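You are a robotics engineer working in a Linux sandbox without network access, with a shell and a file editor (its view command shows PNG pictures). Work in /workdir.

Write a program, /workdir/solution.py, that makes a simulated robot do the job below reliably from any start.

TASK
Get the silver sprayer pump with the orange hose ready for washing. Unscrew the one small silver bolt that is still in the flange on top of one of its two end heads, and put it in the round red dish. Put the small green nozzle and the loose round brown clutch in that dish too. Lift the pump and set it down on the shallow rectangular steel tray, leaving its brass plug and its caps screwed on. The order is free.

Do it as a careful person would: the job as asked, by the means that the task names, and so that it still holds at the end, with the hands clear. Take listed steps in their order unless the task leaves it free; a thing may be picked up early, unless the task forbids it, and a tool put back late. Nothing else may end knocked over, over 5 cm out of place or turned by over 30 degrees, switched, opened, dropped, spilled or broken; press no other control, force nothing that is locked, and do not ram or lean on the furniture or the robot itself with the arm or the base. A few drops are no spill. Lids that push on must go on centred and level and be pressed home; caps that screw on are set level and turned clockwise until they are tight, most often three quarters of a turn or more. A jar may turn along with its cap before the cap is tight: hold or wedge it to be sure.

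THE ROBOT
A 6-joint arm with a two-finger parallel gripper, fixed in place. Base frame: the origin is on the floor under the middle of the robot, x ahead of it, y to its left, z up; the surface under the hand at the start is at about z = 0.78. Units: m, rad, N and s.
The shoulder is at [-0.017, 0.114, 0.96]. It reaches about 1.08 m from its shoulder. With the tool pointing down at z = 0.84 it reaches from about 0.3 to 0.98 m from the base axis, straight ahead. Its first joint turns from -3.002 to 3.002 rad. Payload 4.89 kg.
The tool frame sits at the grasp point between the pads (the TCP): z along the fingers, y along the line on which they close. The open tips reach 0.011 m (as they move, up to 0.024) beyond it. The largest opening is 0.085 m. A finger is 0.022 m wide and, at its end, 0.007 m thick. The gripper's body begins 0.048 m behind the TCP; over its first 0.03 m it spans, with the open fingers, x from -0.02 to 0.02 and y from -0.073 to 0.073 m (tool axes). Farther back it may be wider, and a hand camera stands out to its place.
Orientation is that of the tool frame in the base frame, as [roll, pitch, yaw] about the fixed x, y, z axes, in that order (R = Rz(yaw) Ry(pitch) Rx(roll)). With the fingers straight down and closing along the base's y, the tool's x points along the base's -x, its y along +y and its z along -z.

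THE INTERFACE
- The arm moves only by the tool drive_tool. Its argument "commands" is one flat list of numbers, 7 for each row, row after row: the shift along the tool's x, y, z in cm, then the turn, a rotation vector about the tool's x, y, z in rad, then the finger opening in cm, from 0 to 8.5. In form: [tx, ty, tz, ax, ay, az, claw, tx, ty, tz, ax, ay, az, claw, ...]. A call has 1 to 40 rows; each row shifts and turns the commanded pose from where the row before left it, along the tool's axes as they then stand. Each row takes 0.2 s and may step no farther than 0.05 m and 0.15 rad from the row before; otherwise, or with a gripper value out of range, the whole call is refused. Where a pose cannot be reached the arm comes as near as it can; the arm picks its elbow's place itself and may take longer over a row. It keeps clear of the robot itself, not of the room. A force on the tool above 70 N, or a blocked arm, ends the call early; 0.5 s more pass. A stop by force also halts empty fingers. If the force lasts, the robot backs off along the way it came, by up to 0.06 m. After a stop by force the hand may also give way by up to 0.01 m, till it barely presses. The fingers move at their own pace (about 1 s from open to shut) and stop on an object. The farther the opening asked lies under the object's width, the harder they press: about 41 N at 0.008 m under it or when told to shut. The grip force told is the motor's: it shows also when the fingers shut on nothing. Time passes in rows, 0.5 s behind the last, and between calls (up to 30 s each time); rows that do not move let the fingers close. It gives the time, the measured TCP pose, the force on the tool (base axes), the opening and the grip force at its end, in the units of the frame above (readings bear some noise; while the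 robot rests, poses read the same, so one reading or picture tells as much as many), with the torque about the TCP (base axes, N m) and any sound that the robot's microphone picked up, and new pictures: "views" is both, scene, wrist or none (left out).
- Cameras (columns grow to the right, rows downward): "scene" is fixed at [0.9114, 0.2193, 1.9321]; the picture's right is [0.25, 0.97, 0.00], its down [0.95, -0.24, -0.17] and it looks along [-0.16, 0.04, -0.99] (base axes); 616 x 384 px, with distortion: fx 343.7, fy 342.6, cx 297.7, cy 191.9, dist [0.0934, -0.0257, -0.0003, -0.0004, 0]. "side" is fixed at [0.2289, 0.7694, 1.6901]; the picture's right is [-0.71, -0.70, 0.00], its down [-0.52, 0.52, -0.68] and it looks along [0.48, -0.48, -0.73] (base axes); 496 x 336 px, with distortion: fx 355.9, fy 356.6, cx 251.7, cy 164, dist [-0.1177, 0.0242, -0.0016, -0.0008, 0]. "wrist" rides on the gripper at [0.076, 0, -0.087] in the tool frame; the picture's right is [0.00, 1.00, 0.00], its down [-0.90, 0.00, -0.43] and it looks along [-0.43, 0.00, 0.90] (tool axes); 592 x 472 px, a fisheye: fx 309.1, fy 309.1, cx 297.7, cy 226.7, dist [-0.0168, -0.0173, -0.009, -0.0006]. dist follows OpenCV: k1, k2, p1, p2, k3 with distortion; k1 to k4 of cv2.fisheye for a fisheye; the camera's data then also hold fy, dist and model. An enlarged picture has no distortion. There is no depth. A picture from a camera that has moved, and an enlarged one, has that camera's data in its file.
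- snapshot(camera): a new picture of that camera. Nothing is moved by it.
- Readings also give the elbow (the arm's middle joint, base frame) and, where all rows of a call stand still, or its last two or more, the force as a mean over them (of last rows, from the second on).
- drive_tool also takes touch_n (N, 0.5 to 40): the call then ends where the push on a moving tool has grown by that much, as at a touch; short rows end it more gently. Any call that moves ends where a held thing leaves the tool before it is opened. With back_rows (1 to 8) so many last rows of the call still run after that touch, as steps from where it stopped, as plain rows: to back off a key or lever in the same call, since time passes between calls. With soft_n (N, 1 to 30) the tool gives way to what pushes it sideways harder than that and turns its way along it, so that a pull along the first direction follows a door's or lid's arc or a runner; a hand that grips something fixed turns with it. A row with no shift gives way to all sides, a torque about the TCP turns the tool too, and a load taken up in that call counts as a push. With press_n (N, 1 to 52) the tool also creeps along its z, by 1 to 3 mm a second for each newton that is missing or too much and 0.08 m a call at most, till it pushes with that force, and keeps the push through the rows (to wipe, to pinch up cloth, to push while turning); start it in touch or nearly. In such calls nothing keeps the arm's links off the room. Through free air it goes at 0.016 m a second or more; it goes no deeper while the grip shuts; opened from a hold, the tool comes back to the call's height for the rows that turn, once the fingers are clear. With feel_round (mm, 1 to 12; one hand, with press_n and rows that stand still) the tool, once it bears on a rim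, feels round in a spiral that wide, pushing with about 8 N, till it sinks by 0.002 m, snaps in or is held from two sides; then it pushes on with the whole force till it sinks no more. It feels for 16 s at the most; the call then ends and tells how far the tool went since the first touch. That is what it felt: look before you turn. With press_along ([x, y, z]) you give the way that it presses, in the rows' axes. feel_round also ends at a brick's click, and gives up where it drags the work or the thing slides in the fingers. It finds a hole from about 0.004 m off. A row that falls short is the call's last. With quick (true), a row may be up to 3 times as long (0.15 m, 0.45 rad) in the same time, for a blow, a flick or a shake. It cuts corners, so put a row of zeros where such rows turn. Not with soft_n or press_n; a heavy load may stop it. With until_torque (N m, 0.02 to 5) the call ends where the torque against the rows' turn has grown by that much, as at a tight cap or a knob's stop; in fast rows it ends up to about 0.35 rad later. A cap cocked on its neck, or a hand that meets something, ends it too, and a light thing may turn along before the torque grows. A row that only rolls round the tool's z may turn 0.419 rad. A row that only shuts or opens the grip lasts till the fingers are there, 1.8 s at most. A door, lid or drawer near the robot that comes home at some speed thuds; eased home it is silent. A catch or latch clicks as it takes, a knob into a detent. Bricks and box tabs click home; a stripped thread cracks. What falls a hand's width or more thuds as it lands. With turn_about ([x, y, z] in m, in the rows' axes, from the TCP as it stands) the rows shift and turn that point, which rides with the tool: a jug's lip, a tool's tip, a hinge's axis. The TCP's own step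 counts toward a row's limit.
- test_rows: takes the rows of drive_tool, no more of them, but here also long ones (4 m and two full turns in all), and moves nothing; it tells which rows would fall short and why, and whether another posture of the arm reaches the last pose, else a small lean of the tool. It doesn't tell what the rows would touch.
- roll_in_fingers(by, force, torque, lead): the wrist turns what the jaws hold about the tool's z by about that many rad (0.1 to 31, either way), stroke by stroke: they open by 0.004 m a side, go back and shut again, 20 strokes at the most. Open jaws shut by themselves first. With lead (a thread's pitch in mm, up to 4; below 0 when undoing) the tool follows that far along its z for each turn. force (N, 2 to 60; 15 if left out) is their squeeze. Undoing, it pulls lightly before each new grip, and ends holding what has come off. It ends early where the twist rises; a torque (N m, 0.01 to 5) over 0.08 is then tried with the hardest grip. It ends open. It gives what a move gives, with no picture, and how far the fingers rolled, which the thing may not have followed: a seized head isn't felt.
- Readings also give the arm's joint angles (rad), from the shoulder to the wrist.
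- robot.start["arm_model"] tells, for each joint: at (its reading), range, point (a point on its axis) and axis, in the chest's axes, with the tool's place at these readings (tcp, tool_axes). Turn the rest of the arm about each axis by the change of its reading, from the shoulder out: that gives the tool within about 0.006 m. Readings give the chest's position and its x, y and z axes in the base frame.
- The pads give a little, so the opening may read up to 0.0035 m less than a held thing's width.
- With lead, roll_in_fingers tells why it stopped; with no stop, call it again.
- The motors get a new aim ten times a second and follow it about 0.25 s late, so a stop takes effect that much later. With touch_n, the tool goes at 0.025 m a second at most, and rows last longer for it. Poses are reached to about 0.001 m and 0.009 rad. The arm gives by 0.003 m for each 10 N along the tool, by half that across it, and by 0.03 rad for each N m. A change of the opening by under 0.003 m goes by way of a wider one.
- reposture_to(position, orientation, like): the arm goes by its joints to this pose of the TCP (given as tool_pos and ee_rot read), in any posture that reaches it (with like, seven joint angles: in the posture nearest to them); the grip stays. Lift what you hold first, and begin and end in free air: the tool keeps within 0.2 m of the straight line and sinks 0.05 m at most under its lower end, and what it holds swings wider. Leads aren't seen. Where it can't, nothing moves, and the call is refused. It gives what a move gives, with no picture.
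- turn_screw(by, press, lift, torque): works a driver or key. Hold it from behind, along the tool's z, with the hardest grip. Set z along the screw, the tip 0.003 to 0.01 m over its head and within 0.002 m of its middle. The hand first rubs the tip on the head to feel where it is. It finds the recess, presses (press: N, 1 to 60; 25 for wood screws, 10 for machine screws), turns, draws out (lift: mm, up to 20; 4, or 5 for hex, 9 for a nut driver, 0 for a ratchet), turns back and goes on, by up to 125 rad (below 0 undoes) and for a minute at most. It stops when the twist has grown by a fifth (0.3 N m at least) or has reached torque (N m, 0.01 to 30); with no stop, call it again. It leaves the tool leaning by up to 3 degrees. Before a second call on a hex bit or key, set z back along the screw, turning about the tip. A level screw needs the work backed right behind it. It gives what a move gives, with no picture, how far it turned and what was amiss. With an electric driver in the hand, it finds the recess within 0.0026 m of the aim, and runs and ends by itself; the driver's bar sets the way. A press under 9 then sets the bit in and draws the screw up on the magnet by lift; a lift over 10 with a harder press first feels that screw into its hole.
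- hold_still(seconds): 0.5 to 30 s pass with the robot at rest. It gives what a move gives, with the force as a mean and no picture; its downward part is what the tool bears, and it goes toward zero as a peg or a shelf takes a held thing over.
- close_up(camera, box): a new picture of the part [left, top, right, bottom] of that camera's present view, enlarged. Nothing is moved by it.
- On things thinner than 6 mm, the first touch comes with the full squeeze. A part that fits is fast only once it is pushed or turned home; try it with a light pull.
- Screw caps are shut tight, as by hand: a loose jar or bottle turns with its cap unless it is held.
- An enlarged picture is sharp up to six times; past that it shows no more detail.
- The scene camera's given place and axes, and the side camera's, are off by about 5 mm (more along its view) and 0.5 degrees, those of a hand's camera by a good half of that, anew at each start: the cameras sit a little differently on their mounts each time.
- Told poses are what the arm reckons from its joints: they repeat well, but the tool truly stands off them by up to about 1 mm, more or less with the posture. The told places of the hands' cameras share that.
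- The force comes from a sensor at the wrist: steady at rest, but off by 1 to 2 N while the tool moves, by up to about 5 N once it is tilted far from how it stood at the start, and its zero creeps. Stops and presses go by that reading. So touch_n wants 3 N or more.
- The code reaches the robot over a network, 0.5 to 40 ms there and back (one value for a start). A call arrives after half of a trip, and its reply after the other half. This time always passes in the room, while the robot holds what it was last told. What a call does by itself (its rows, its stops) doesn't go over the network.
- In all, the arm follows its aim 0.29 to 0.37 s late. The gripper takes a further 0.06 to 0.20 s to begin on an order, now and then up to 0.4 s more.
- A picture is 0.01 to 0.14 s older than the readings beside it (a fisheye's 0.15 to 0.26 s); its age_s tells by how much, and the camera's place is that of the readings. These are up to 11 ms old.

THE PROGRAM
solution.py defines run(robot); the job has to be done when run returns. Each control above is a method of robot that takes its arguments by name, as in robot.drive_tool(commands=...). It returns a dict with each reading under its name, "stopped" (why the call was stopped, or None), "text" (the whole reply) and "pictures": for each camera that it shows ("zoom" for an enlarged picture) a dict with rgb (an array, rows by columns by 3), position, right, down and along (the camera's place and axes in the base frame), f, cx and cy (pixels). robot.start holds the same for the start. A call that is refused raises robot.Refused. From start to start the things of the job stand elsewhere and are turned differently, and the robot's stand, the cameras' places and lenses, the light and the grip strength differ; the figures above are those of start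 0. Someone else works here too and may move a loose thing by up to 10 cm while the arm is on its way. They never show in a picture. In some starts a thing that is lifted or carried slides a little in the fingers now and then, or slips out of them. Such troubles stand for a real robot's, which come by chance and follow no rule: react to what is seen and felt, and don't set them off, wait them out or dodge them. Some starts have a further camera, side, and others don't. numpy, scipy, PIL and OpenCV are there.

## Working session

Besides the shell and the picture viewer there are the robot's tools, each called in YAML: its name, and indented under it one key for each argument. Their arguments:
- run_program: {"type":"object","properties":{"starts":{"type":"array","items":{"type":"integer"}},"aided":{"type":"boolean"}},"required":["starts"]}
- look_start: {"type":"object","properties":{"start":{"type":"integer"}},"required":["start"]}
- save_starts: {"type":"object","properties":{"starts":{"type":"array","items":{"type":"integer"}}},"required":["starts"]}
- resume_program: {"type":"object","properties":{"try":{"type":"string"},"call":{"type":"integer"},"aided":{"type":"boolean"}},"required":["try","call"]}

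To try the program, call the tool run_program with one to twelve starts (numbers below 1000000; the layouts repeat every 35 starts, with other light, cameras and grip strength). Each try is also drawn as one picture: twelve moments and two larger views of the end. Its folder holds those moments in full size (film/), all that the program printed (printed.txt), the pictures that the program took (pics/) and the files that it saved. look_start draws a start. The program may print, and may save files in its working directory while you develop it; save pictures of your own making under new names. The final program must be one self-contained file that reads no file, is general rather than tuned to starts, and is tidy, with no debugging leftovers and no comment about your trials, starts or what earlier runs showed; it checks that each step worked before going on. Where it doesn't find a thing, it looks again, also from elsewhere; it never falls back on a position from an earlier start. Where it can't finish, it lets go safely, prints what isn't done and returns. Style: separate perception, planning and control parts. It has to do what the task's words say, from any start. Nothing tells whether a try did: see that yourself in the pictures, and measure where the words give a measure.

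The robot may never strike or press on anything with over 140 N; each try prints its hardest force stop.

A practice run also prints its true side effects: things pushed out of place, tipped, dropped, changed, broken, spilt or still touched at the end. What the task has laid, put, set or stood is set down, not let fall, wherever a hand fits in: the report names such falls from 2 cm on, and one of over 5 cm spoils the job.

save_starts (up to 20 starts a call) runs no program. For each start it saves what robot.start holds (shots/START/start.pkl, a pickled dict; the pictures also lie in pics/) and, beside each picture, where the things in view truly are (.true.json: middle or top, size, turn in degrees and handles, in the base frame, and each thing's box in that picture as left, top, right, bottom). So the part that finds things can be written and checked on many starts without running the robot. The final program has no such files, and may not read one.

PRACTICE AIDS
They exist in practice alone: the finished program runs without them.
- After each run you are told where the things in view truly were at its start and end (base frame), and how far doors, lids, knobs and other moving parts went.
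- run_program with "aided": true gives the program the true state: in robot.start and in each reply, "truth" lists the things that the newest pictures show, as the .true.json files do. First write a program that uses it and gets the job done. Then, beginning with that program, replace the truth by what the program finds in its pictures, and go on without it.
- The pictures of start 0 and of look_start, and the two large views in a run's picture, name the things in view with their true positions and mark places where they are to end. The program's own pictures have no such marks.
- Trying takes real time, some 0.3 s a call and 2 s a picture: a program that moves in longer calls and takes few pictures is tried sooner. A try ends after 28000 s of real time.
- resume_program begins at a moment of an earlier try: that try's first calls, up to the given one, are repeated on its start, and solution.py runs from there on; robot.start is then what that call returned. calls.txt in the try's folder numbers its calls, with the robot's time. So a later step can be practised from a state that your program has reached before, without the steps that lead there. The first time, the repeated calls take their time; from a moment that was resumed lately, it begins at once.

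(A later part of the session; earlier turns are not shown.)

run_program:
  starts: [40,41,42,43,45,46,47,49,50,53,54,56]

```text
start 40: the program ran to its end; ended at 1697 s after 920 calls; force stops 0; side effects: none; picture: runs/035_start40/film.png
truly, at the start (base frame, m): green nozzle middle [0.644, 0.41, 0.784], turned -158.0 degrees; red tank lid middle [1.038, 0.051, 0.794], turned -71.0 degrees; sprayer pump middle [0.769, 0.525, 0.825], turned -82.0 degrees; steel parts tray middle [0.45, 0.28, 0.791], turned -90.0 degrees; loose clutch middle [0.646, 0.371, 0.785], turned -90.0 degrees; long T-spanner middle [0.702, 0.036, 0.796], turned 16.0 degrees; small screwdriver middle [0.595, 0.099, 0.786], turned 162.0 degrees; 4.5 mm T-handle hex key middle [0.666, 0.018, 0.785], turned -80.0 degrees; green screwdriver middle [0.755, -0.264, 0.941], turned -58.0 degrees; 3 mm T-handle hex key middle [0.714, 0.002, 0.787], turned -117.0 degrees; blue rag middle [0.72, 0.117, 0.793]; cleaning brush middle [0.806, -0.244, 0.94], turned 122.0 degrees; 19 mm plug spanner middle [0.834, -0.208, 0.945], turned -59.0 degrees; yellow screwdriver middle [0.888, -0.19, 0.943], turned -59.0 degrees; 4 mm T-handle hex key middle [0.794, 0.041, 0.785], turned -86.0 degrees; steel pin middle [0.8, 0.084, 0.789], turned -172.0 degrees
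truly, at the end (base frame, m): green nozzle middle [1.018, 0.003, 0.793], turned 141.0 degrees; red tank lid middle [1.038, 0.051, 0.794], turned -71.0 degrees; sprayer pump middle [0.446, 0.278, 0.835], turned 0.0 degrees; steel parts tray middle [0.446, 0.281, 0.791], turned -90.0 degrees; loose clutch middle [1.022, 0.057, 0.795], turned -149.0 degrees; drain plug middle [0.447, 0.336, 0.868], turned 0.0 degrees; grease cup middle [0.54, 0.271, 0.844], turned 180.0 degrees; clutch drum middle [0.446, 0.202, 0.845], turned to -2.6 degrees (shut 0.0, open 360.0); head bolt middle [0.568, 0.338, 0.855], turned 0.0 degrees; oil cap middle [0.447, 0.366, 0.827], turned 0.0 degrees; grease cup middle [0.352, 0.272, 0.844], turned 180.0 degrees; small screwdriver middle [0.595, 0.099, 0.786], turned 162.0 degrees; 10 mm spanner middle [0.729, 0.381, 0.783], turned -92.0 degrees; short T-spanner middle [0.544, 0.56, 0.786], turned 18.0 degrees; blue rag middle [0.72, 0.117, 0.793]; 4.5 mm T-handle hex key middle [0.666, 0.018, 0.785], turned -80.0 degrees
truly, parts that move: clutch drum turns from 0 (shut) to 360 (open) degrees: 0 at the start, -2.8 to 0 on the way, -2.6 at the end; clutch rotor turns from 0 (shut) to 360 (open) degrees: 0 at the start, 0 to 0 on the way, -0 at the end; primer bulb slides from 0 (shut) to 6 (open) mm: -0 at the start, -0 to -0 on the way, -0 at the end; starter handle slides from 0 (shut) to 450 (open) mm: -0 at the start, -0 to -0 on the way, -0 at the end; choke lever turns from 0 (shut) to 60 (open) degrees: 0 at the start, 0 to 0 on the way, -0 at the end; clutch rotor turns from 0 (shut) to 360 (open) degrees: 0 at the start, 0 to 0 on the way, 0 at the end; clutch rotor turns from 0 (shut) to 360 (open) degrees: -0 at the start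, -0 to -0 on the way, -0 at the end; clutch rotor turns from 0 (shut) to 360 (open) degrees: -0 at the start, -0 to -0 on the way, -0 at the end
While trying to set the pump in the tray: what the fingers held has slipped out.
While trying to set the pump in the tray: what the fingers held has slipped out.
While trying to set the pump in the tray: what the fingers held has slipped out.
While trying to set the pump in the tray: what the fingers held has slipped out.
While trying to unscrew the bolt and put it in the dish: the 10 mm spanner is nowhere to be seen.
While trying to unscrew the bolt and put it in the dish: the 10 mm spanner is nowhere to be seen.
While trying to unscrew the bolt and put it in the dish: the 10 mm spanner is nowhere to be seen.
While trying to unscrew the bolt and put it in the dish: the 10 mm spanner is nowhere to be seen.
While trying to leave the pump standing in the tray: what the fingers held has slipped out.
While trying to leave the pump standing in the tray: what the fingers held has slipped out.
While trying to leave the pump standing in the tray: what the fingers held has slipped out.
While trying to leave the pump standing in the tray: what the fingers held has slipped out.
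While trying to set the pump in the tray: what the fingers held has slipped out.
While trying to set the pump in the tray: what the fingers held has slipped out.
While trying to set the pump in the tray: what the fingers held has slipped out.
While trying to set the pump in the tray: what the fingers held has slipped out.
While trying to unscrew the bolt and put it in the dish: a port of the pump is not where it was expected.
While trying to unscrew the bolt and put it in the dish: a port of the pump is not where it was expected.
While trying to unscrew the bolt and put it in the dish: a port of the pump is not where it was expected.
While trying to unscrew the bolt and put it in the dish: a port of the pump is not where it was expected.
Not done: set the pump in the tray.
Not done: unscrew the bolt and put it in the dish.

start 41: the program ran to its end; ended at 839 s after 415 calls; force stops 0; side effects: none; picture: runs/035_start41/film.png
truly, at the start (base frame, m): green nozzle middle [0.644, 0.41, 0.784], turned -158.0 degrees; red tank lid middle [1.029, 0.078, 0.794], turned -133.0 degrees; sprayer pump middle [0.77, 0.525, 0.825], turned -82.0 degrees; steel parts tray middle [0.45, 0.28, 0.791], turned -90.0 degrees; loose clutch middle [0.646, 0.37, 0.785], turned -90.0 degrees; clutch rotor middle [0.425, 0.725, 0.84], turned to -0.0 degrees (shut 0.0, open 360.0); short T-spanner middle [0.544, 0.56, 0.786], turned 18.0 degrees; primer bulb middle [0.395, 0.787, 0.873], slid to -0.0 (shut 0.0, open 0.006); stripped engine middle [0.451, 0.747, 0.844], turned -90.0 degrees
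truly, at the end (base frame, m): green nozzle middle [0.999, 0.112, 0.788], turned 36.0 degrees; red tank lid middle [1.029, 0.078, 0.794], turned -133.0 degrees; right head's rear bolt hole middle [0.571, 0.336, 0.852], turned -1.0 degrees; sprayer pump middle [0.449, 0.278, 0.835], turned -1.0 degrees; steel parts tray middle [0.45, 0.279, 0.791], turned -90.0 degrees; loose clutch middle [1.016, 0.071, 0.798], turned -77.0 degrees; drain plug middle [0.45, 0.336, 0.868], turned -1.0 degrees; grease cup middle [0.543, 0.27, 0.844], turned 179.0 degrees; clutch drum middle [0.448, 0.202, 0.845], turned to -0.1 degrees (shut 0.0, open 360.0); oil cap middle [0.451, 0.365, 0.827], turned -1.0 degrees; grease cup middle [0.355, 0.273, 0.844], turned 179.0 degrees; small screwdriver middle [0.595, 0.099, 0.786], turned 162.0 degrees; 10 mm spanner middle [0.728, 0.383, 0.783], turned -92.0 degrees; short T-spanner middle [0.544, 0.56, 0.786], turned 18.0 degrees; blue rag middle [0.72, 0.117, 0.793]; 4.5 mm T-handle hex key middle [0.666, 0.018, 0.785], turned -80.0 degrees
truly, parts that move: clutch rotor turns from 0 (shut) to 360 (open) degrees: -0 at the start, -0 to -0 on the way, -0 at the end; primer bulb slides from 0 (shut) to 6 (open) mm: -0 at the start, -0 to -0 on the way, -0 at the end; clutch drum turns from 0 (shut) to 360 (open) degrees: 0 at the start, -0.1 to 0 on the way, -0.1 at the end
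While trying to put the clutch in the dish: what the fingers held has slipped out.
While trying to set the pump in the tray: what the fingers held has slipped out.
While trying to set the pump in the tray: the fingers have missed the pump.
While trying to unscrew the bolt and put it in the dish: what the fingers held has slipped out.

start 42: the program ran to its end; ended at 704 s after 334 calls; force stops 0; side effects: none; picture: runs/035_start42/film.png
truly, at the start (base frame, m): green nozzle middle [0.644, 0.31, 0.784], turned -158.0 degrees; red tank lid middle [0.995, -0.047, 0.794], turned 3.0 degrees; sprayer pump middle [0.77, 0.425, 0.825], turned -82.0 degrees; steel parts tray middle [0.45, 0.18, 0.791], turned -90.0 degrees; loose clutch middle [0.646, 0.27, 0.785], turned -90.0 degrees; clutch rotor middle [0.425, 0.625, 0.84], turned to -0.0 degrees (shut 0.0, open 360.0); primer bulb middle [0.395, 0.687, 0.873], slid to -0.0 (shut 0.0, open 0.006); stripped engine middle [0.451, 0.647, 0.844], turned -90.0 degrees; short T-spanner middle [0.544, 0.46, 0.786], turned 18.0 degrees; choke lever middle [0.437, 0.721, 0.893], turned to 0.0 degrees (shut 0.0, open 60.0)
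truly, at the end (base frame, m): green nozzle middle [0.955, -0.024, 0.788], turned 148.0 degrees; red tank lid middle [0.995, -0.047, 0.794], turned 3.0 degrees; right head's rear bolt hole middle [0.57, 0.236, 0.85], turned -1.0 degrees; sprayer pump middle [0.448, 0.18, 0.827], turned -1.0 degrees; steel parts tray middle [0.45, 0.18, 0.791], turned -90.0 degrees; loose clutch middle [0.995, -0.043, 0.796], turned -172.0 degrees; drain plug middle [0.449, 0.234, 0.866], turned -1.0 degrees; grease cup middle [0.542, 0.171, 0.835], turned 179.0 degrees; clutch drum middle [0.448, 0.103, 0.829], turned to 0.1 degrees (shut 0.0, open 360.0); oil cap middle [0.45, 0.268, 0.829], turned -1.0 degrees; grease cup middle [0.354, 0.174, 0.835], turned 179.0 degrees; small screwdriver middle [0.595, -0.001, 0.786], turned 162.0 degrees; 10 mm spanner middle [0.729, 0.281, 0.783], turned -92.0 degrees; short T-spanner middle [0.544, 0.46, 0.786], turned 18.0 degrees; blue rag middle [0.72, 0.017, 0.793]; 4.5 mm T-handle hex key middle [0.666, -0.082, 0.785], turned -80.0 degrees
truly, parts that move: clutch rotor turns from 0 (shut) to 360 (open) degrees: -0 at the start, -0 to -0 on the way, 0 at the end; primer bulb slides from 0 (shut) to 6 (open) mm: -0 at the start, -0 to -0 on the way, -0 at the end; choke lever turns from 0 (shut) to 60 (open) degrees: 0 at the start, 0 to 0 on the way, 0 at the end; clutch drum turns from 0 (shut) to 360 (open) degrees: 0 at the start, 0 to 0.2 on the way, 0.1 at the end
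While trying to unscrew the bolt and put it in the dish: what the fingers held has slipped out.
While trying to unscrew the bolt and put it in the dish: what the fingers held has slipped out.

start 43: the program ran to its end; ended at 649 s after 302 calls; force stops 0; side effects: none; picture: runs/035_start43/film.png
truly, at the start (base frame, m): green nozzle middle [0.644, 0.36, 0.784], turned -158.0 degrees; red tank lid middle [0.996, 0.015, 0.794], turned -64.0 degrees; sprayer pump middle [0.77, 0.475, 0.825], turned -82.0 degrees; steel parts tray middle [0.45, 0.23, 0.791], turned -90.0 degrees; loose clutch middle [0.646, 0.32, 0.785], turned -90.0 degrees; clutch rotor middle [0.425, 0.675, 0.84], turned to -0.0 degrees (shut 0.0, open 360.0); primer bulb middle [0.395, 0.737, 0.873], slid to -0.0 (shut 0.0, open 0.006); stripped engine middle [0.451, 0.697, 0.844], turned -90.0 degrees; short T-spanner middle [0.544, 0.51, 0.786], turned 18.0 degrees; choke lever middle [0.437, 0.771, 0.893], turned to 0.0 degrees (shut 0.0, open 60.0)
truly, at the end (base frame, m): green nozzle middle [0.949, 0.014, 0.788], turned 150.0 degrees; red tank lid middle [0.996, 0.015, 0.794], turned -64.0 degrees; right head's rear bolt hole middle [0.569, 0.288, 0.85], turned 0.0 degrees; sprayer pump middle [0.448, 0.231, 0.827], turned 0.0 degrees; steel parts tray middle [0.449, 0.23, 0.791], turned -90.0 degrees; loose clutch middle [0.997, 0.019, 0.796], turned -178.0 degrees; drain plug middle [0.448, 0.285, 0.866], turned 0.0 degrees; grease cup middle [0.542, 0.223, 0.835], turned 180.0 degrees; clutch drum middle [0.447, 0.154, 0.829], turned to 0.1 degrees (shut 0.0, open 360.0); oil cap middle [0.448, 0.319, 0.829], turned 0.0 degrees; grease cup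 middle [0.354, 0.224, 0.835], turned 180.0 degrees; small screwdriver middle [0.595, 0.049, 0.786], turned 162.0 degrees; 10 mm spanner middle [0.729, 0.33, 0.783], turned -93.0 degrees; short T-spanner middle [0.544, 0.51, 0.786], turned 18.0 degrees; blue rag middle [0.72, 0.067, 0.793]; 4.5 mm T-handle hex key middle [0.666, -0.032, 0.785], turned -80.0 degrees
truly, parts that move: clutch rotor turns from 0 (shut) to 360 (open) degrees: -0 at the start, -0 to -0 on the way, 0 at the end; primer bulb slides from 0 (shut) to 6 (open) mm: -0 at the start, -0 to -0 on the way, -0 at the end; choke lever turns from 0 (shut) to 60 (open) degrees: 0 at the start, 0 to 0 on the way, 0 at the end; clutch drum turns from 0 (shut) to 360 (open) degrees: 0 at the start, 0 to 0.2 on the way, 0.1 at the end
While trying to put the nozzle in the dish: the fingers have missed the nozzle.

start 45: the program ran to its end; ended at 685 s after 327 calls; force stops 0; side effects: none; picture: runs/035_start45/film.png
truly, at the start (base frame, m): green nozzle middle [0.644, 0.36, 0.784], turned -158.0 degrees; red tank lid middle [0.993, 0.024, 0.794], turned -35.0 degrees; sprayer pump middle [0.77, 0.475, 0.825], turned -82.0 degrees; steel parts tray middle [0.45, 0.23, 0.791], turned -90.0 degrees; loose clutch middle [0.646, 0.32, 0.785], turned -90.0 degrees; clutch drum middle [0.693, 0.464, 0.825], turned to 0.0 degrees (shut 0.0, open 360.0); short T-spanner middle [0.544, 0.51, 0.786], turned 18.0 degrees; grease cup middle [0.775, 0.381, 0.833], turned 98.0 degrees; 10 mm spanner middle [0.729, 0.332, 0.783], turned -92.0 degrees; head bolt middle [0.843, 0.363, 0.853], turned -82.0 degrees; drain plug middle [0.822, 0.482, 0.865], turned -82.0 degrees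; small screwdriver middle [0.595, 0.049, 0.786], turned 162.0 degrees; clutch rotor middle [0.661, 0.635, 0.846], turned to 0.0 degrees (shut 0.0, open 360.0)
truly, at the end (base frame, m): green nozzle middle [0.942, 0.021, 0.788], turned 117.0 degrees; red tank lid middle [0.993, 0.024, 0.794], turned -35.0 degrees; right head's rear bolt hole middle [0.567, 0.288, 0.851], turned -1.0 degrees; sprayer pump middle [0.446, 0.232, 0.826], turned -1.0 degrees; steel parts tray middle [0.449, 0.23, 0.791], turned -90.0 degrees; loose clutch middle [0.995, 0.031, 0.797], turned -87.0 degrees; drain plug middle [0.446, 0.285, 0.866], turned -1.0 degrees; grease cup middle [0.54, 0.223, 0.834], turned 179.0 degrees; clutch drum middle [0.445, 0.155, 0.826], turned to -0.5 degrees (shut 0.0, open 360.0); oil cap middle [0.447, 0.32, 0.83], turned -1.0 degrees; grease cup middle [0.352, 0.225, 0.834], turned 179.0 degrees; small screwdriver middle [0.595, 0.049, 0.786], turned 162.0 degrees; 10 mm spanner middle [0.727, 0.332, 0.783], turned -91.0 degrees; short T-spanner middle [0.544, 0.51, 0.786], turned 18.0 degrees; blue rag middle [0.72, 0.067, 0.793]; 4.5 mm T-handle hex key middle [0.666, -0.032, 0.785], turned -80.0 degrees
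truly, parts that move: clutch drum turns from 0 (shut) to 360 (open) degrees: 0 at the start, -0.5 to 0 on the way, -0.5 at the end; clutch rotor turns from 0 (shut) to 360 (open) degrees: 0 at the start, 0 to 0 on the way, 0 at the end; primer bulb slides from 0 (shut) to 6 (open) mm: -0 at the start, -0 to -0 on the way, -0 at the end
While trying to set the pump in the tray: what the fingers held has slipped out.
While trying to set the pump in the tray: the fingers have missed the pump.
While trying to set the pump in the tray: what the fingers held has slipped out.

start 46: the program ran to its end; ended at 562 s after 236 calls; force stops 0; side effects: none; picture: runs/035_start46/film.png
truly, at the start (base frame, m): green nozzle middle [0.644, 0.36, 0.784], turned -158.0 degrees; red tank lid middle [1.012, 0.019, 0.794], turned 22.0 degrees; sprayer pump middle [0.77, 0.475, 0.825], turned -82.0 degrees; steel parts tray middle [0.45, 0.23, 0.791], turned -90.0 degrees; loose clutch middle [0.646, 0.32, 0.785], turned -90.0 degrees; clutch rotor middle [0.425, 0.675, 0.84], turned to -0.0 degrees (shut 0.0, open 360.0); stripped engine middle [0.451, 0.697, 0.844], turned -90.0 degrees; short T-spanner middle [0.544, 0.51, 0.786], turned 18.0 degrees; primer bulb middle [0.395, 0.737, 0.873], slid to -0.0 (shut 0.0, open 0.006); choke lever middle [0.437, 0.771, 0.893], turned to 0.0 degrees (shut 0.0, open 60.0); clutch rotor middle [0.661, 0.635, 0.846], turned to 0.0 degrees (shut 0.0, open 360.0); clutch drum middle [0.693, 0.464, 0.825], turned to 0.0 degrees (shut 0.0, open 360.0); black-hooded engine middle [0.679, 0.686, 0.87], turned -90.0 degrees; grease cup middle [0.749, 0.567, 0.833], turned 98.0 degrees; valve cover middle [0.693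, 0.593, 0.787], turned -70.0 degrees; square timber block middle [0.615, 0.712, 0.798], turned -90.0 degrees
truly, at the end (base frame, m): green nozzle middle [1.014, 0.066, 0.788], turned 141.0 degrees; red tank lid middle [1.012, 0.019, 0.794], turned 22.0 degrees; right head's rear bolt hole middle [0.57, 0.287, 0.85], turned 0.0 degrees; sprayer pump middle [0.449, 0.229, 0.827], turned 0.0 degrees; steel parts tray middle [0.449, 0.23, 0.791], turned -90.0 degrees; loose clutch middle [1.006, 0.023, 0.796], turned -167.0 degrees; drain plug middle [0.449, 0.283, 0.866], turned 0.0 degrees; grease cup middle [0.543, 0.222, 0.835], turned -180.0 degrees; clutch drum middle [0.449, 0.152, 0.829], turned to 0.0 degrees (shut 0.0, open 360.0); oil cap middle [0.449, 0.317, 0.829], turned 0.0 degrees; grease cup middle [0.355, 0.221, 0.835], turned -180.0 degrees; small screwdriver middle [0.595, 0.049, 0.786], turned 162.0 degrees; 10 mm spanner middle [0.729, 0.332, 0.783], turned -92.0 degrees; short T-spanner middle [0.544, 0.51, 0.786], turned 18.0 degrees; blue rag middle [0.72, 0.067, 0.793]; 4.5 mm T-handle hex key middle [0.666, -0.032, 0.785], turned -80.0 degrees
truly, parts that move: clutch rotor turns from 0 (shut) to 360 (open) degrees: -0 at the start, -0 to -0 on the way, -0 at the end; primer bulb slides from 0 (shut) to 6 (open) mm: -0 at the start, -0 to -0 on the way, -0 at the end; choke lever turns from 0 (shut) to 60 (open) degrees: 0 at the start, 0 to 0 on the way, 0 at the end; clutch rotor turns from 0 (shut) to 360 (open) degrees: 0 at the start, 0 to 0 on the way, 0 at the end; clutch drum turns from 0 (shut) to 360 (open) degrees: 0 at the start, 0 to 0.1 on the way, 0 at the end; clutch rotor turns from 0 (shut) to 360 (open) degrees: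 0 at the start, 0 to 0 on the way, -0 at the end

start 47: the program ran to its end; ended at 621 s after 280 calls; force stops 0; side effects: none; picture: runs/035_start47/film.png
truly, at the start (base frame, m): red tank lid middle [0.957, 0.03, 0.794], turned 0.0 degrees; sprayer pump middle [0.769, 0.475, 0.825], turned -82.0 degrees; steel parts tray middle [0.45, 0.23, 0.791], turned -90.0 degrees; loose clutch middle [0.646, 0.321, 0.785], turned -90.0 degrees; small screwdriver middle [0.595, 0.049, 0.786], turned 162.0 degrees; short T-spanner middle [0.544, 0.51, 0.786], turned 18.0 degrees
truly, at the end (base frame, m): green nozzle middle [0.93, 0.046, 0.788], turned 156.0 degrees; red tank lid middle [0.957, 0.03, 0.794], turned 0.0 degrees; right head's rear bolt hole middle [0.568, 0.288, 0.85], turned 0.0 degrees; sprayer pump middle [0.447, 0.23, 0.827], turned 0.0 degrees; steel parts tray middle [0.449, 0.23, 0.791], turned -90.0 degrees; loose clutch middle [0.976, 0.051, 0.794], turned -91.0 degrees; drain plug middle [0.447, 0.284, 0.866], turned 0.0 degrees; grease cup middle [0.541, 0.223, 0.835], turned 180.0 degrees; clutch drum middle [0.447, 0.153, 0.829], turned to 0.2 degrees (shut 0.0, open 360.0); oil cap middle [0.447, 0.318, 0.829], turned 0.0 degrees; grease cup middle [0.353, 0.223, 0.835], turned 180.0 degrees; small screwdriver middle [0.595, 0.049, 0.786], turned 162.0 degrees; 10 mm spanner middle [0.728, 0.332, 0.783], turned -92.0 degrees; short T-spanner middle [0.544, 0.51, 0.786], turned 18.0 degrees; blue rag middle [0.72, 0.067, 0.793]; 4.5 mm T-handle hex key middle [0.666, -0.032, 0.785], turned -80.0 degrees
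truly, parts that move: clutch drum turns from 0 (shut) to 360 (open) degrees: 0 at the start, 0 to 0.3 on the way, 0.2 at the end; clutch rotor turns from 0 (shut) to 360 (open) degrees: 0 at the start, 0 to 0 on the way, 0 at the end; primer bulb slides from 0 (shut) to 6 (open) mm: -0 at the start, -0 to -0 on the way, -0 at the end

start 49: the program ran to its end; ended at 1215 s after 633 calls; force stops 0; side effects: parts tray was pushed out of place; parts tray is still touched; picture: runs/035_start49/film.png
truly, at the start (base frame, m): green nozzle middle [0.644, 0.36, 0.784], turned -158.0 degrees; red tank lid middle [1.032, 0.045, 0.794], turned 102.0 degrees; sprayer pump middle [0.77, 0.475, 0.825], turned -82.0 degrees; steel parts tray middle [0.45, 0.23, 0.791], turned -90.0 degrees; loose clutch middle [0.646, 0.32, 0.785], turned -90.0 degrees; clutch rotor middle [0.425, 0.675, 0.84], turned to -0.0 degrees (shut 0.0, open 360.0); primer bulb middle [0.395, 0.737, 0.873], slid to -0.0 (shut 0.0, open 0.006); stripped engine middle [0.451, 0.697, 0.844], turned -90.0 degrees; short T-spanner middle [0.544, 0.51, 0.786], turned 18.0 degrees; choke lever middle [0.437, 0.771, 0.893], turned to 0.0 degrees (shut 0.0, open 60.0)
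truly, at the end (base frame, m): green nozzle middle [1.022, 0.029, 0.788], turned -165.0 degrees; red tank lid middle [1.032, 0.045, 0.794], turned 102.0 degrees; sprayer pump middle [0.225, 0.235, 0.832], turned 7.0 degrees; steel parts tray middle [0.211, 0.224, 0.791], turned -79.0 degrees; loose clutch middle [1.009, 0.061, 0.794], turned -146.0 degrees; drain plug middle [0.213, 0.287, 0.872], turned 7.0 degrees; head bolt middle [0.333, 0.306, 0.875], turned 7.0 degrees; grease cup middle [0.317, 0.239, 0.851], turned -173.0 degrees; oil cap middle [0.213, 0.322, 0.836], turned 7.0 degrees; clutch drum middle [0.234, 0.159, 0.832], turned to -1.3 degrees (shut 0.0, open 360.0); grease cup middle [0.132, 0.216, 0.828], turned -173.0 degrees
truly, parts that move: clutch rotor turns from 0 (shut) to 360 (open) degrees: -0 at the start, -0 to -0 on the way, -0 at the end; primer bulb slides from 0 (shut) to 6 (open) mm: -0 at the start, -0 to -0 on the way, -0 at the end; choke lever turns from 0 (shut) to 60 (open) degrees: 0 at the start, 0 to 0 on the way, 0 at the end; clutch drum turns from 0 (shut) to 360 (open) degrees: 0 at the start, -1.8 to 0 on the way, -1.3 at the end; starter handle slides from 0 (shut) to 450 (open) mm: -0 at the start, -0 to -0 on the way, -0 at the end; clutch rotor turns from 0 (shut) to 360 (open) degrees: 0 at the start, 0 to 0 on the way, 0 at the end; clutch rotor turns from 0 (shut) to 360 (open) degrees: -0 at the start, -0 to -0 on the way, -0 at the end
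While trying to set the pump in the tray: what the fingers held has slipped out.
While trying to set the pump in the tray: what the fingers held has slipped out.
While trying to set the pump in the tray: what the fingers held has slipped out.
While trying to set the pump in the tray: what the fingers held has slipped out.
While trying to unscrew the bolt and put it in the dish: the hand cannot get at the 10 mm spanner.
While trying to unscrew the bolt and put it in the dish: the hand cannot get at the 10 mm spanner.
While trying to unscrew the bolt and put it in the dish: the hand cannot get at the 10 mm spanner.
While trying to unscrew the bolt and put it in the dish: the hand cannot get at the 10 mm spanner.
While trying to leave the pump standing in the tray: what the fingers held has slipped out.
While trying to leave the pump standing in the tray: what the fingers held has slipped out.
While trying to leave the pump standing in the tray: what the fingers held has slipped out.
While trying to leave the pump standing in the tray: what the fingers held has slipped out.
While trying to set the pump in the tray: what the fingers held has slipped out.
While trying to set the pump in the tray: what the fingers held has slipped out.
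While trying to set the pump in the tray: what the fingers held has slipped out.
While trying to set the pump in the tray: what the fingers held has slipped out.
While trying to unscrew the bolt and put it in the dish: a port of the pump is not where it was expected.
While trying to unscrew the bolt and put it in the dish: a port of the pump is not where it was expected.
While trying to unscrew the bolt and put it in the dish: a port of the pump is not where it was expected.
While trying to unscrew the bolt and put it in the dish: a port of the pump is not where it was expected.
While trying to leave the pump standing in the tray: what the fingers held has slipped out.
While trying to leave the pump standing in the tray: what the fingers held has slipped out.
While trying to leave the pump standing in the tray: what the fingers held has slipped out.
While trying to leave the pump standing in the tray: what the fingers held has slipped out.
Not done: set the pump in the tray.
Not done: unscrew the bolt and put it in the dish.
Not done: leave the pump standing in the tray.

start 50: the program ran to its end; ended at 774 s after 370 calls; force stops 0; side effects: none; picture: runs/035_start50/film.png
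truly, at the start (base frame, m): green nozzle middle [0.644, 0.41, 0.784], turned -158.0 degrees; red tank lid middle [0.999, 0.072, 0.794], turned 130.0 degrees; sprayer pump middle [0.769, 0.525, 0.825], turned -82.0 degrees; steel parts tray middle [0.45, 0.28, 0.791], turned -90.0 degrees; loose clutch middle [0.646, 0.371, 0.785], turned -90.0 degrees; short T-spanner middle [0.544, 0.56, 0.786], turned 18.0 degrees; clutch rotor middle [0.425, 0.725, 0.84], turned to -0.0 degrees (shut 0.0, open 360.0)
truly, at the end (base frame, m): green nozzle middle [0.951, 0.073, 0.788], turned 164.0 degrees; red tank lid middle [0.999, 0.072, 0.794], turned 130.0 degrees; right head's rear bolt hole middle [0.569, 0.338, 0.85], turned 0.0 degrees; sprayer pump middle [0.448, 0.28, 0.827], turned 0.0 degrees; steel parts tray middle [0.449, 0.28, 0.791], turned -90.0 degrees; loose clutch middle [0.996, 0.072, 0.796], turned -125.0 degrees; drain plug middle [0.448, 0.334, 0.866], turned 0.0 degrees; grease cup middle [0.542, 0.273, 0.835], turned -180.0 degrees; clutch drum middle [0.448, 0.203, 0.829], turned to 0.1 degrees (shut 0.0, open 360.0); oil cap middle [0.448, 0.368, 0.829], turned 0.0 degrees; grease cup middle [0.354, 0.273, 0.835], turned -180.0 degrees; small screwdriver middle [0.595, 0.099, 0.786], turned 162.0 degrees; 10 mm spanner middle [0.732, 0.382, 0.783], turned -93.0 degrees; short T-spanner middle [0.544, 0.56, 0.786], turned 18.0 degrees; blue rag middle [0.72, 0.117, 0.793]; 4.5 mm T-handle hex key middle [0.666, 0.018, 0.785], turned -80.0 degrees
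truly, parts that move: clutch rotor turns from 0 (shut) to 360 (open) degrees: -0 at the start, -0 to -0 on the way, 0 at the end; clutch drum turns from 0 (shut) to 360 (open) degrees: 0 at the start, 0 to 0.1 on the way, 0.1 at the end; primer bulb slides from 0 (shut) to 6 (open) mm: -0 at the start, -0 to -0 on the way, -0 at the end
While trying to put the clutch in the dish: the clutch is no longer where it was.
While trying to set the pump in the tray: what the fingers held has slipped out.
While trying to unscrew the bolt and put it in the dish: what the fingers held has slipped out.

start 53: the program ran to its end; ended at 432 s after 253 calls; force stops 0; side effects: none; picture: runs/035_start53/film.png
truly, at the start (base frame, m): green nozzle middle [0.644, 0.31, 0.784], turned -158.0 degrees; red tank lid middle [0.996, -0.015, 0.794], turned 22.0 degrees; sprayer pump middle [0.77, 0.425, 0.825], turned -82.0 degrees; steel parts tray middle [0.45, 0.18, 0.791], turned -90.0 degrees; loose clutch middle [0.646, 0.27, 0.785], turned -90.0 degrees; primer bulb middle [0.395, 0.687, 0.873], slid to -0.0 (shut 0.0, open 0.006); clutch rotor middle [0.425, 0.625, 0.84], turned to -0.0 degrees (shut 0.0, open 360.0); stripped engine middle [0.451, 0.647, 0.844], turned -90.0 degrees; choke lever middle [0.437, 0.721, 0.893], turned to 0.0 degrees (shut 0.0, open 60.0); short T-spanner middle [0.544, 0.46, 0.786], turned 18.0 degrees; clutch rotor middle [0.661, 0.585, 0.846], turned to 0.0 degrees (shut 0.0, open 360.0); black-hooded engine middle [0.679, 0.636, 0.87], turned -90.0 degrees
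truly, at the end (base frame, m): green nozzle middle [1.013, 0.03, 0.788], turned 161.0 degrees; red tank lid middle [0.996, -0.015, 0.794], turned 22.0 degrees; sprayer pump middle [0.45, 0.191, 0.832], turned 2.0 degrees; steel parts tray middle [0.451, 0.178, 0.791], turned -90.0 degrees; loose clutch middle [0.994, -0.013, 0.797], turned -129.0 degrees; drain plug middle [0.449, 0.242, 0.876], turned 2.0 degrees; oil cap middle [0.447, 0.279, 0.843], turned 2.0 degrees; head bolt middle [0.569, 0.251, 0.864], turned 2.0 degrees; grease cup middle [0.357, 0.18, 0.84], turned -178.0 degrees; grease cup middle [0.545, 0.187, 0.84], turned -178.0 degrees; clutch drum middle [0.453, 0.115, 0.827], turned to -0.1 degrees (shut 0.0, open 360.0); short T-spanner middle [0.544, 0.46, 0.786], turned 18.0 degrees; 10 mm spanner middle [0.729, 0.282, 0.783], turned -92.0 degrees; small screwdriver middle [0.595, -0.001, 0.786], turned 162.0 degrees; clutch rotor middle [0.425, 0.625, 0.84], turned to -0.0 degrees (shut 0.0, open 360.0); stripped engine middle [0.451, 0.647, 0.844], turned -90.0 degrees
truly, parts that move: primer bulb slides from 0 (shut) to 6 (open) mm: -0 at the start, -0 to -0 on the way, -0 at the end; clutch rotor turns from 0 (shut) to 360 (open) degrees: -0 at the start, -0 to -0 on the way, -0 at the end; choke lever turns from 0 (shut) to 60 (open) degrees: 0 at the start, 0 to 0 on the way, 0 at the end; clutch rotor turns from 0 (shut) to 360 (open) degrees: 0 at the start, 0 to 0 on the way, 0 at the end; clutch drum turns from 0 (shut) to 360 (open) degrees: 0 at the start, -0.1 to 0 on the way, -0.1 at the end; clutch rotor turns from 0 (shut) to 360 (open) degrees: 0 at the start, 0 to 0 on the way, -0 at the end; starter handle slides from 0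 (shut) to 450 (open) mm: -0 at the start, -0 to -0 on the way, -0 at the end
While trying to put the clutch in the dish: what the fingers held has slipped out.
While trying to set the pump in the tray: what the fingers held has slipped out.
While trying to unscrew the bolt and put it in the dish: a port of the pump is not where it was expected.
While trying to unscrew the bolt and put it in the dish: a port of the pump is not where it was expected.
While trying to unscrew the bolt and put it in the dish: a port of the pump is not where it was expected.
While trying to unscrew the bolt and put it in the dish: a port of the pump is not where it was expected.
While trying to unscrew the bolt and put it in the dish: a port of the pump is not where it was expected.
While trying to unscrew the bolt and put it in the dish: a port of the pump is not where it was expected.
While trying to unscrew the bolt and put it in the dish: a port of the pump is not where it was expected.
While trying to unscrew the bolt and put it in the dish: a port of the pump is not where it was expected.
Not done: unscrew the bolt and put it in the dish.

start 54: the program ran to its end; ended at 2647 s after 1366 calls; force stops 0; side effects: spanner tipped; spanner was pushed out of place; picture: runs/035_start54/film.png
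truly, at the start (base frame, m): green nozzle middle [0.644, 0.36, 0.784], turned -158.0 degrees; red tank lid middle [1.018, 0.012, 0.794], turned -2.0 degrees; sprayer pump middle [0.77, 0.475, 0.825], turned -82.0 degrees; steel parts tray middle [0.45, 0.23, 0.791], turned -90.0 degrees; loose clutch middle [0.646, 0.32, 0.785], turned -90.0 degrees; green screwdriver middle [0.755, -0.314, 0.941], turned -58.0 degrees; cleaning brush middle [0.806, -0.295, 0.94], turned 122.0 degrees; 19 mm plug spanner middle [0.834, -0.258, 0.945], turned -59.0 degrees; long T-spanner middle [0.702, -0.014, 0.796], turned 16.0 degrees; tool tray middle [0.831, -0.285, 0.942], turned -58.0 degrees; 4.5 mm T-handle hex key middle [0.666, -0.032, 0.785], turned -80.0 degrees; yellow screwdriver middle [0.888, -0.24, 0.943], turned -59.0 degrees; small screwdriver middle [0.595, 0.049, 0.786], turned 162.0 degrees; 12 mm spanner middle [0.868, -0.253, 0.938], turned -58.0 degrees; 24 mm spanner middle [0.48, -0.372, 0.787], turned -88.0 degrees; teal screwdriver middle [0.906, -0.227, 0.943], turned -57.0 degrees
truly, at the end (base frame, m): red tank lid middle [1.018, 0.012, 0.794], turned -2.0 degrees; right head's rear bolt hole middle [0.57, 0.29, 0.851], turned 0.0 degrees; sprayer pump middle [0.449, 0.233, 0.826], turned 0.0 degrees; steel parts tray middle [0.449, 0.23, 0.791], turned -90.0 degrees; loose clutch middle [1.013, 0.018, 0.797], turned -108.0 degrees; drain plug middle [0.449, 0.286, 0.866], turned 0.0 degrees; grease cup middle [0.542, 0.225, 0.834], turned 180.0 degrees; clutch drum middle [0.448, 0.156, 0.826], turned to -0.0 degrees (shut 0.0, open 360.0); oil cap middle [0.449, 0.321, 0.83], turned 0.0 degrees; grease cup middle [0.354, 0.226, 0.834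], turned 180.0 degrees; small screwdriver middle [0.595, 0.049, 0.786], turned 162.0 degrees; 10 mm spanner middle [0.677, 0.286, 0.79], turned -151.0 degrees; blue rag middle [0.72, 0.067, 0.793]; 4.5 mm T-handle hex key middle [0.666, -0.032, 0.785], turned -80.0 degrees; long T-spanner middle [0.702, -0.014, 0.796], turned 16.0 degrees; 3 mm T-handle hex key middle [0.714, -0.048, 0.787], turned -117.0 degrees
truly, parts that move: clutch drum turns from 0 (shut) to 360 (open) degrees: 0 at the start, 0 to 0 on the way, -0 at the end; clutch rotor turns from 0 (shut) to 360 (open) degrees: 0 at the start, 0 to 0 on the way, 0 at the end; primer bulb slides from 0 (shut) to 6 (open) mm: -0 at the start, -0 to -0 on the way, -0 at the end; clutch rotor turns from 0 (shut) to 360 (open) degrees: 0 at the start, 0 to 0 on the way, 0 at the end; choke lever turns from 0 (shut) to 60 (open) degrees: -0 at the start, -0 to -0 on the way, 0 at the end; clutch rotor turns from 0 (shut) to 360 (open) degrees: -0 at the start, -0 to -0 on the way, -0 at the end; starter handle slides from 0 (shut) to 450 (open) mm: -0 at the start, -0 to -0 on the way, -0 at the end; pressure knob turns from 0 (shut) to 300 (open) degrees: -0 at the start, -0 to -0 on the way, -0 at the end
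While trying to put the clutch in the dish: what the fingers held has slipped out.
While trying to unscrew the bolt and put it in the dish: what the fingers held has slipped out.
While trying to unscrew the bolt and put it in the dish: the 10 mm spanner is nowhere to be seen.
While trying to put the spanner back: the 10 mm spanner is nowhere to be seen.
While trying to put the spanner back: the 10 mm spanner is nowhere to be seen.
While trying to put the spanner back: the 10 mm spanner is nowhere to be seen.
While trying to put the spanner back: the 10 mm spanner is nowhere to be seen.
While trying to put the spanner back: the 10 mm spanner is nowhere to be seen.
While trying to put the spanner back: the 10 mm spanner is nowhere to be seen.
While trying to put the spanner back: the 10 mm spanner is nowhere to be seen.
While trying to put the spanner back: the 10 mm spanner is nowhere to be seen.
Not done: put the spanner back.

start 56: the program ran to its end; ended at 848 s after 404 calls; force stops 0; side effects: parts tray was pushed out of place; picture: runs/035_start56/film.png
truly, at the start (base frame, m): green nozzle middle [0.644, 0.36, 0.784], turned -158.0 degrees; red tank lid middle [1.001, -0.016, 0.794], turned 4.0 degrees; sprayer pump middle [0.77, 0.475, 0.825], turned -82.0 degrees; steel parts tray middle [0.45, 0.23, 0.791], turned -90.0 degrees; loose clutch middle [0.646, 0.32, 0.785], turned -90.0 degrees; short T-spanner middle [0.544, 0.51, 0.786], turned 18.0 degrees; clutch drum middle [0.693, 0.464, 0.825], turned to 0.0 degrees (shut 0.0, open 360.0); grease cup middle [0.775, 0.381, 0.833], turned 98.0 degrees; clutch rotor middle [0.425, 0.675, 0.84], turned to -0.0 degrees (shut 0.0, open 360.0); stripped engine middle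 [0.451, 0.697, 0.844], turned -90.0 degrees; 10 mm spanner middle [0.729, 0.332, 0.783], turned -92.0 degrees; clutch rotor middle [0.661, 0.635, 0.846], turned to 0.0 degrees (shut 0.0, open 360.0); grease cup middle [0.749, 0.567, 0.833], turned 98.0 degrees; drain plug middle [0.822, 0.482, 0.865], turned -82.0 degrees; valve cover middle [0.693, 0.593, 0.787], turned -70.0 degrees; black-hooded engine middle [0.679, 0.686, 0.87], turned -90.0 degrees
truly, at the end (base frame, m): green nozzle middle [0.977, -0.026, 0.788], turned 138.0 degrees; red tank lid middle [1.001, -0.016, 0.794], turned 4.0 degrees; right head's rear bolt hole middle [0.421, 0.286, 0.85], turned 9.0 degrees; sprayer pump middle [0.311, 0.21, 0.827], turned 9.0 degrees; steel parts tray middle [0.313, 0.209, 0.791], turned -80.0 degrees; loose clutch middle [1.013, 0.004, 0.796], turned -151.0 degrees; drain plug middle [0.302, 0.263, 0.866], turned 9.0 degrees; grease cup middle [0.405, 0.217, 0.835], turned -171.0 degrees; clutch drum middle [0.324, 0.134, 0.829], turned to 0.1 degrees (shut 0.0, open 360.0); oil cap middle [0.297, 0.296, 0.829], turned 9.0 degrees; grease cup middle [0.22, 0.187, 0.835], turned -171.0 degrees; small screwdriver middle [0.595, 0.049, 0.786], turned 162.0 degrees; short T-spanner middle [0.544, 0.51, 0.786], turned 18.0 degrees
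truly, parts that move: clutch drum turns from 0 (shut) to 360 (open) degrees: 0 at the start, -0.4 to 0.2 on the way, 0.1 at the end; clutch rotor turns from 0 (shut) to 360 (open) degrees: -0 at the start, -0 to -0 on the way, -0 at the end; clutch rotor turns from 0 (shut) to 360 (open) degrees: 0 at the start, 0 to 0 on the way, 0 at the end; clutch rotor turns from 0 (shut) to 360 (open) degrees: 0 at the start, 0 to 0 on the way, 0 at the end; primer bulb slides from 0 (shut) to 6 (open) mm: -0 at the start, -0 to -0 on the way, -0 at the end
While trying to set the pump in the tray: what the fingers held has slipped out.
While trying to unscrew the bolt and put it in the dish: what the fingers held has slipped out.
While trying to unscrew the bolt and put it in the dish: what the fingers held has slipped out.
```

```bash
cd /workdir; cat > dev/pl.sh <<'E'
#!/bin/bash
# pl.sh run [from] [lines]: the log from the first pump step on, short
awk "/> ${2:-set_pump_in_tray}/{f=1} f" /workdir/runs/$1/log.txt | grep -v 'setting\|> find\|locate\|> let_go\|> release\|plan_grasp' | sed 's/stopped in row \([0-9]*\): the force on the tool changed.*/TOUCH r\1/; s/stopped in row \([0-9]*\): .*left the tool.*/LEFT r\1/; s/  */ /g' | cut -c1-150 | head -${3:-60}
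E
chmod +x dev/pl.sh; dev/pl.sh 035_start40 set_pump_in_tray 95
```

```text
 107.9 > set_pump_in_tray 
 107.9 candidates V tray -> [P(448.7 279.2 780.0 a90.1 s0.54)] 
 107.9 . #71 rows 19 -> [460.5 286.5 999.1] F[-0.1 -0.2 -0.5] Mz 0.00 w16.4 
 114.5 . #72 rows 2 -> [462.4 289.1 999.7] F[-0.4 -0.4 0.2] Mz 0.01 w16.4 
 115.5 find -> [V29 P(451.5 280.8 780.0 a90.1 s0.55)] 
 115.5 > lift_pump P(451.5 280.8 780.0 a90.1 s0.55)
 115.5 . #75 rows 13 -> [769. 534. 999.] F[-0.2 -0.1 0. ] Mz 0.00 w16.4 
 119.5 find -> [V31 P(805.7 530.8 780.0 a7.6 s0.57)] 
 119.5 > take pump V31 P(805.7 530.8 780.0 a7.6 s0.57)
 119.5 . #78 rows 10 -> [781.3 529.3 916.8] F[-0.1 -0.3 0.2] Mz 0.01 w85.3 
 123.9 . #79 rows 2 -> [783.1 527.8 917.7] F[ 0.2 -0.1 0.2] Mz 0.01 w85.3 
 124.9 . #81 rows 1 -> [782.8 527.7 915.5] F[-0.4 -0.4 0. ] Mz 0.01 w85.3 
 126.5 . #82 rows 11 touch -> [783.5 527.2 862.1] F[ 0. -0.6 0.4] Mz 0.01 w85.3 
 129.3 . #83 rows 9 touch -> [783.4 527.4 858. ] F[-0.2 -0.6 1.1] Mz 0.02 w85.3 TOUCH r8
 131.4 . #84 rows 3 -> [783.3 527.3 860. ] F[ 0.5 0. -0.2] Mz 0.00 w85.3 
 132.6 . #85 rows 3 -> [783.2 527.4 860.4] F[-1.5 -2. 1.9] Mz 0.06 w79.2 
 134.3 take -> P(805.7 530.8 780.0 a7.7 s0.55) 
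 134.3 . #86 rows 8 -> [783.9 527.4 864.9] F[ -0.1 0.3 -21.2] Mz 0.01 w78.8 
 136.5 . #87 rows 6 touch -> [784.5 528. 903.7] F[ 0.6 0.4 -1.1] Mz 0.00 w30.4 LEFT r6
 138.2 ! lift_pump Slipped('what the fingers held has slipped out')
 138.2 ! set_pump_in_tray Slipped('what the fingers held has slipped out')
 138.2 . #88 rows 3 -> [784.3 527.8 903.5] F[-0.1 0.1 0.1] Mz 0.00 w38.9 
 139.4 . #89 rows 6 -> [784.4 528.1 932.8] F[ 0.2 -0.2 -0.1] Mz -0.01 w38.9 
 141.2 . #90 rows 2 -> [767.4 515.4 999.6] F[ 0.2 -0.2 0. ] Mz 0.00 w38.9 
 142.3 > set_pump_in_tray 
 142.3 . #91 rows 13 -> [465.6 290.3 999.5] F[0. 0.1 0. ] Mz 0.00 w38.9 
 145.5 find -> [V34 P(451.5 280.8 780.0 a90.1 s0.56)] 
 145.5 > lift_pump P(451.5 280.8 780.0 a90.1 s0.56)
 145.5 . #94 rows 13 -> [751.7 540.1 999.8] F[-0.1 -0.1 0.1] Mz 0.00 w38.9 
 149.5 find -> [V36 P(792.8 530.4 780.0 a2.5 s0.54)] 
 149.5 > take pump V36 P(792.8 530.4 780.0 a2.5 s0.54)
 149.5 . #97 rows 11 -> [770. 529. 917.5] F[0. 0. 0.8] Mz 0.01 w85.3 
 159.3 . #99 rows 1 -> [768.8 529.2 914.8] F[0.1 0. 0.5] Mz 0.02 w85.3 
 160.9 . #100 rows 11 touch -> [769.1 528.8 861.4] F[-0.2 0.1 0.6] Mz 0.02 w85.3 
 163.8 . #101 rows 9 touch -> [769.1 529.1 857.8] F[0. 0.2 1.3] Mz 0.01 w85.3 TOUCH r7
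 165.8 . #102 rows 3 -> [768.8 529. 859.6] F[0.2 0.2 0.2] Mz 0.00 w85.3 
 167.0 . #103 rows 3 -> [768.8 528.5 860.4] F[-0.6 -0.2 0.6] Mz 0.22 w79.2 
 168.6 take -> P(791.9 529.8 780.0 a2.3 s0.53) 
 168.6 . #104 rows 9 -> [769.4 528.7 865.1] F[ -0.2 -0.3 -19.4] Mz -0.02 w78.8 
 171.1 . #105 rows 6 touch -> [769.9 529.4 903. ] F[ 0.2 -1.1 0.3] Mz -0.01 w32.8 LEFT r6
 172.7 ! lift_pump Slipped('what the fingers held has slipped out')
 172.7 ! set_pump_in_tray Slipped('what the fingers held has slipped out')
 172.7 . #106 rows 3 -> [770.1 529.4 901.3] F[-0.1 -0.5 0.2] Mz 0.01 w41.2 
 174.0 . #107 rows 6 -> [770.2 529.3 931.7] F[ 0.3 0. -0.4] Mz -0.02 w41.2 
 175.8 . #108 rows 2 -> [762.5 523.4 998.3] F[-0.4 -0.4 0.2] Mz 0.00 w41.2 
 176.9 > set_pump_in_tray 
 176.9 . #109 rows 13 -> [464.5 289.9 999.2] F[ 0.3 -0.2 -0.1] Mz 0.01 w41.2 
 180.1 find -> [V39 P(451.3 280.8 780.0 a90.1 s0.55)] 
 180.1 > lift_pump P(451.3 280.8 780.0 a90.1 s0.55)
 180.1 . #112 rows 13 -> [740.4 543.8 998.3] F[-0.2 0. -0.3] Mz 0.00 w41.2 
 183.9 . #113 rows 2 -> [ 739.2 543.8 1000.1] F[-0.1 0. 0.4] Mz 0.01 w41.2 
 185.0 find -> [V41 P(777.5 526.4 780.0 a-1.3 s0.54)] 
 185.0 > take pump V41 P(777.5 526.4 780.0 a-1.3 s0.54)
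 185.0 . #116 rows 12 -> [754.7 527. 917.8] F[ 0. -0.1 1.2] Mz 0.00 w85.3 
 195.4 . #118 rows 1 -> [754. 527.4 915.9] F[ 0.1 -0.6 0.5] Mz 0.00 w85.3 
 197.0 . #119 rows 11 touch -> [753.8 527.1 862.2] F[0. 0.4 1.2] Mz 0.03 w85.3 
 199.8 . #120 rows 9 touch -> [753.8 527.1 858. ] F[-0.1 0.2 1.1] Mz 0.01 w85.3 TOUCH r8
 201.9 . #121 rows 3 -> [753.6 526.8 860.2] F[-0.9 -0.1 0.2] Mz 0.01 w85.3 
 203.1 . #122 rows 3 -> [753.9 526.3 860.4] F[-0.7 -2.7 0.2] Mz 0.10 w79.2 
 204.8 take -> P(776.7 526.2 780.0 a-1.4 s0.57) 
 204.8 . #123 rows 8 -> [754.7 527.2 865.1] F[ 0.3 -0.2 -21. ] Mz -0.01 w78.8 
 207.0 . #124 rows 6 touch -> [754.7 526.5 883.7] F[0. 0.3 0.9] Mz 0.01 w62.8 TOUCH r4
 208.3 ! lift_pump Slipped('what the fingers held has slipped out')
 208.3 ! set_pump_in_tray Slipped('what the fingers held has slipped out')
 208.3 . #125 rows 3 -> [754.1 526.8 874.9] F[ 0.1 -0.2 1.1] Mz -0.01 w71.2 
 209.6 . #126 rows 6 -> [754. 526.6 904.7] F[0.2 0. 0.2] Mz -0.02 w71.2 
 211.4 . #127 rows 3 -> [752.8 525.2 991. ] F[-0.5 0. 0. ] Mz -0.01 w71.2 
 212.7 > set_pump_in_tray 
 212.7 . #128 rows 13 -> [464.6 289.8 992.8] F[-0.1 0. 0.3] Mz 0.00 w71.2 
 215.9 . #129 rows 3 -> [ 464.4 290. 1000.2] F[-0.3 0.3 -0.1] Mz -0.01 w71.2 
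 217.1 find -> [V44 P(451.3 280.8 780.0 a90.2 s0.54)] 
 217.1 > lift_pump P(451.3 280.8 780.0 a90.2 s0.54)
 217.1 . #132 rows 13 -> [ 727.3 542.8 1002. ] F[-0.3 -0.2 0.8] Mz 0.01 w71.2 
 221.2 . #133 rows 2 -> [ 726.6 544.2 1000.2] F[-0.7 -0.1 0.5] Mz -0.01 w71.2 
 222.2 find -> [V46 P(765.6 527.8 780.0 a-2.2 s0.57)] 
 222.2 > take pump V46 P(765.6 527.8 780.0 a-2.2 s0.57)
 222.2 . #136 rows 12 -> [743. 528.7 917.8] F[-0.2 0.2 0.5] Mz 0.01 w85.3 
 233.0 . #138 rows 1 -> [742. 528.9 915.6] F[-0.3 -0.3 0.2] Mz 0.00 w85.3 
 234.7 . #139 rows 11 touch -> [741.9 527.7 861.5] F[-0.5 -0.1 1.1] Mz 0.01 w85.3 
 237.5 . #140 rows 9 touch -> [741.9 528. 857.9] F[-0.6 -0.2 1.3] Mz 0.01 w85.3 TOUCH r7
 239.5 . #141 rows 3 -> [742.2 529.3 860. ] F[0.1 0.1 0. ] Mz -0.01 w85.3 
 240.8 . #142 rows 3 -> [742.2 528. 860.5] F[-1.6 -2.9 2. ] Mz 0.18 w79.2 
 242.4 take -> P(764.8 527.6 780.0 a-2.3 s0.56) 
 242.4 . #143 rows 9 -> [743.6 528.3 864.7] F[ -0.2 -0.3 -21.1] Mz 0.00 w78.8 
 244.8 . #144 rows 6 touch -> [742.9 528.7 899.8] F[ -0.6 -0.2 -21.7] Mz -0.01 w78.8 
 247.6 . #145 rows 16 touch -> [739.5 448.2 899.5] F[ 0. 0.2 -21.4] Mz 0.01 w78.8 
 251.4 . #146 rows 34 touch -> [736.2 444.9 901. ] F[ 0.2 -0.1 1.3] Mz 0.01 w39.9 TOUCH r3
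 252.6 ! lift_pump Slipped('what the fingers held has slipped out')
 252.6 ! set_pump_in_tray Slipped('what the fingers held has slipped out')
 252.6 . #147 rows 3 -> [736.6 445.1 899. ] F[-0.1 0. 0.7] Mz 0.01 w48.1 
 254.7 . #148 rows 6 -> [736.6 445.8 929.8] F[-0.6 -0.2 0.3] Mz -0.01 w48.1 
 256.5 . #149 rows 2 -> [736.5 445.9 998.4] F[-0.5 -0.3 0.2] Mz -0.01 w48.1 
 257.5 > put_in_dish bolt
 257.5 . #150 rows 16 -> [1000.8 50.9 999.5] F[ 0.2 -0.1 0.3] Mz -0.03 w48.1 
 261.5 find -> [V49 P(1038.5 52.2 780.0 a0.0 s0.79)] 
```

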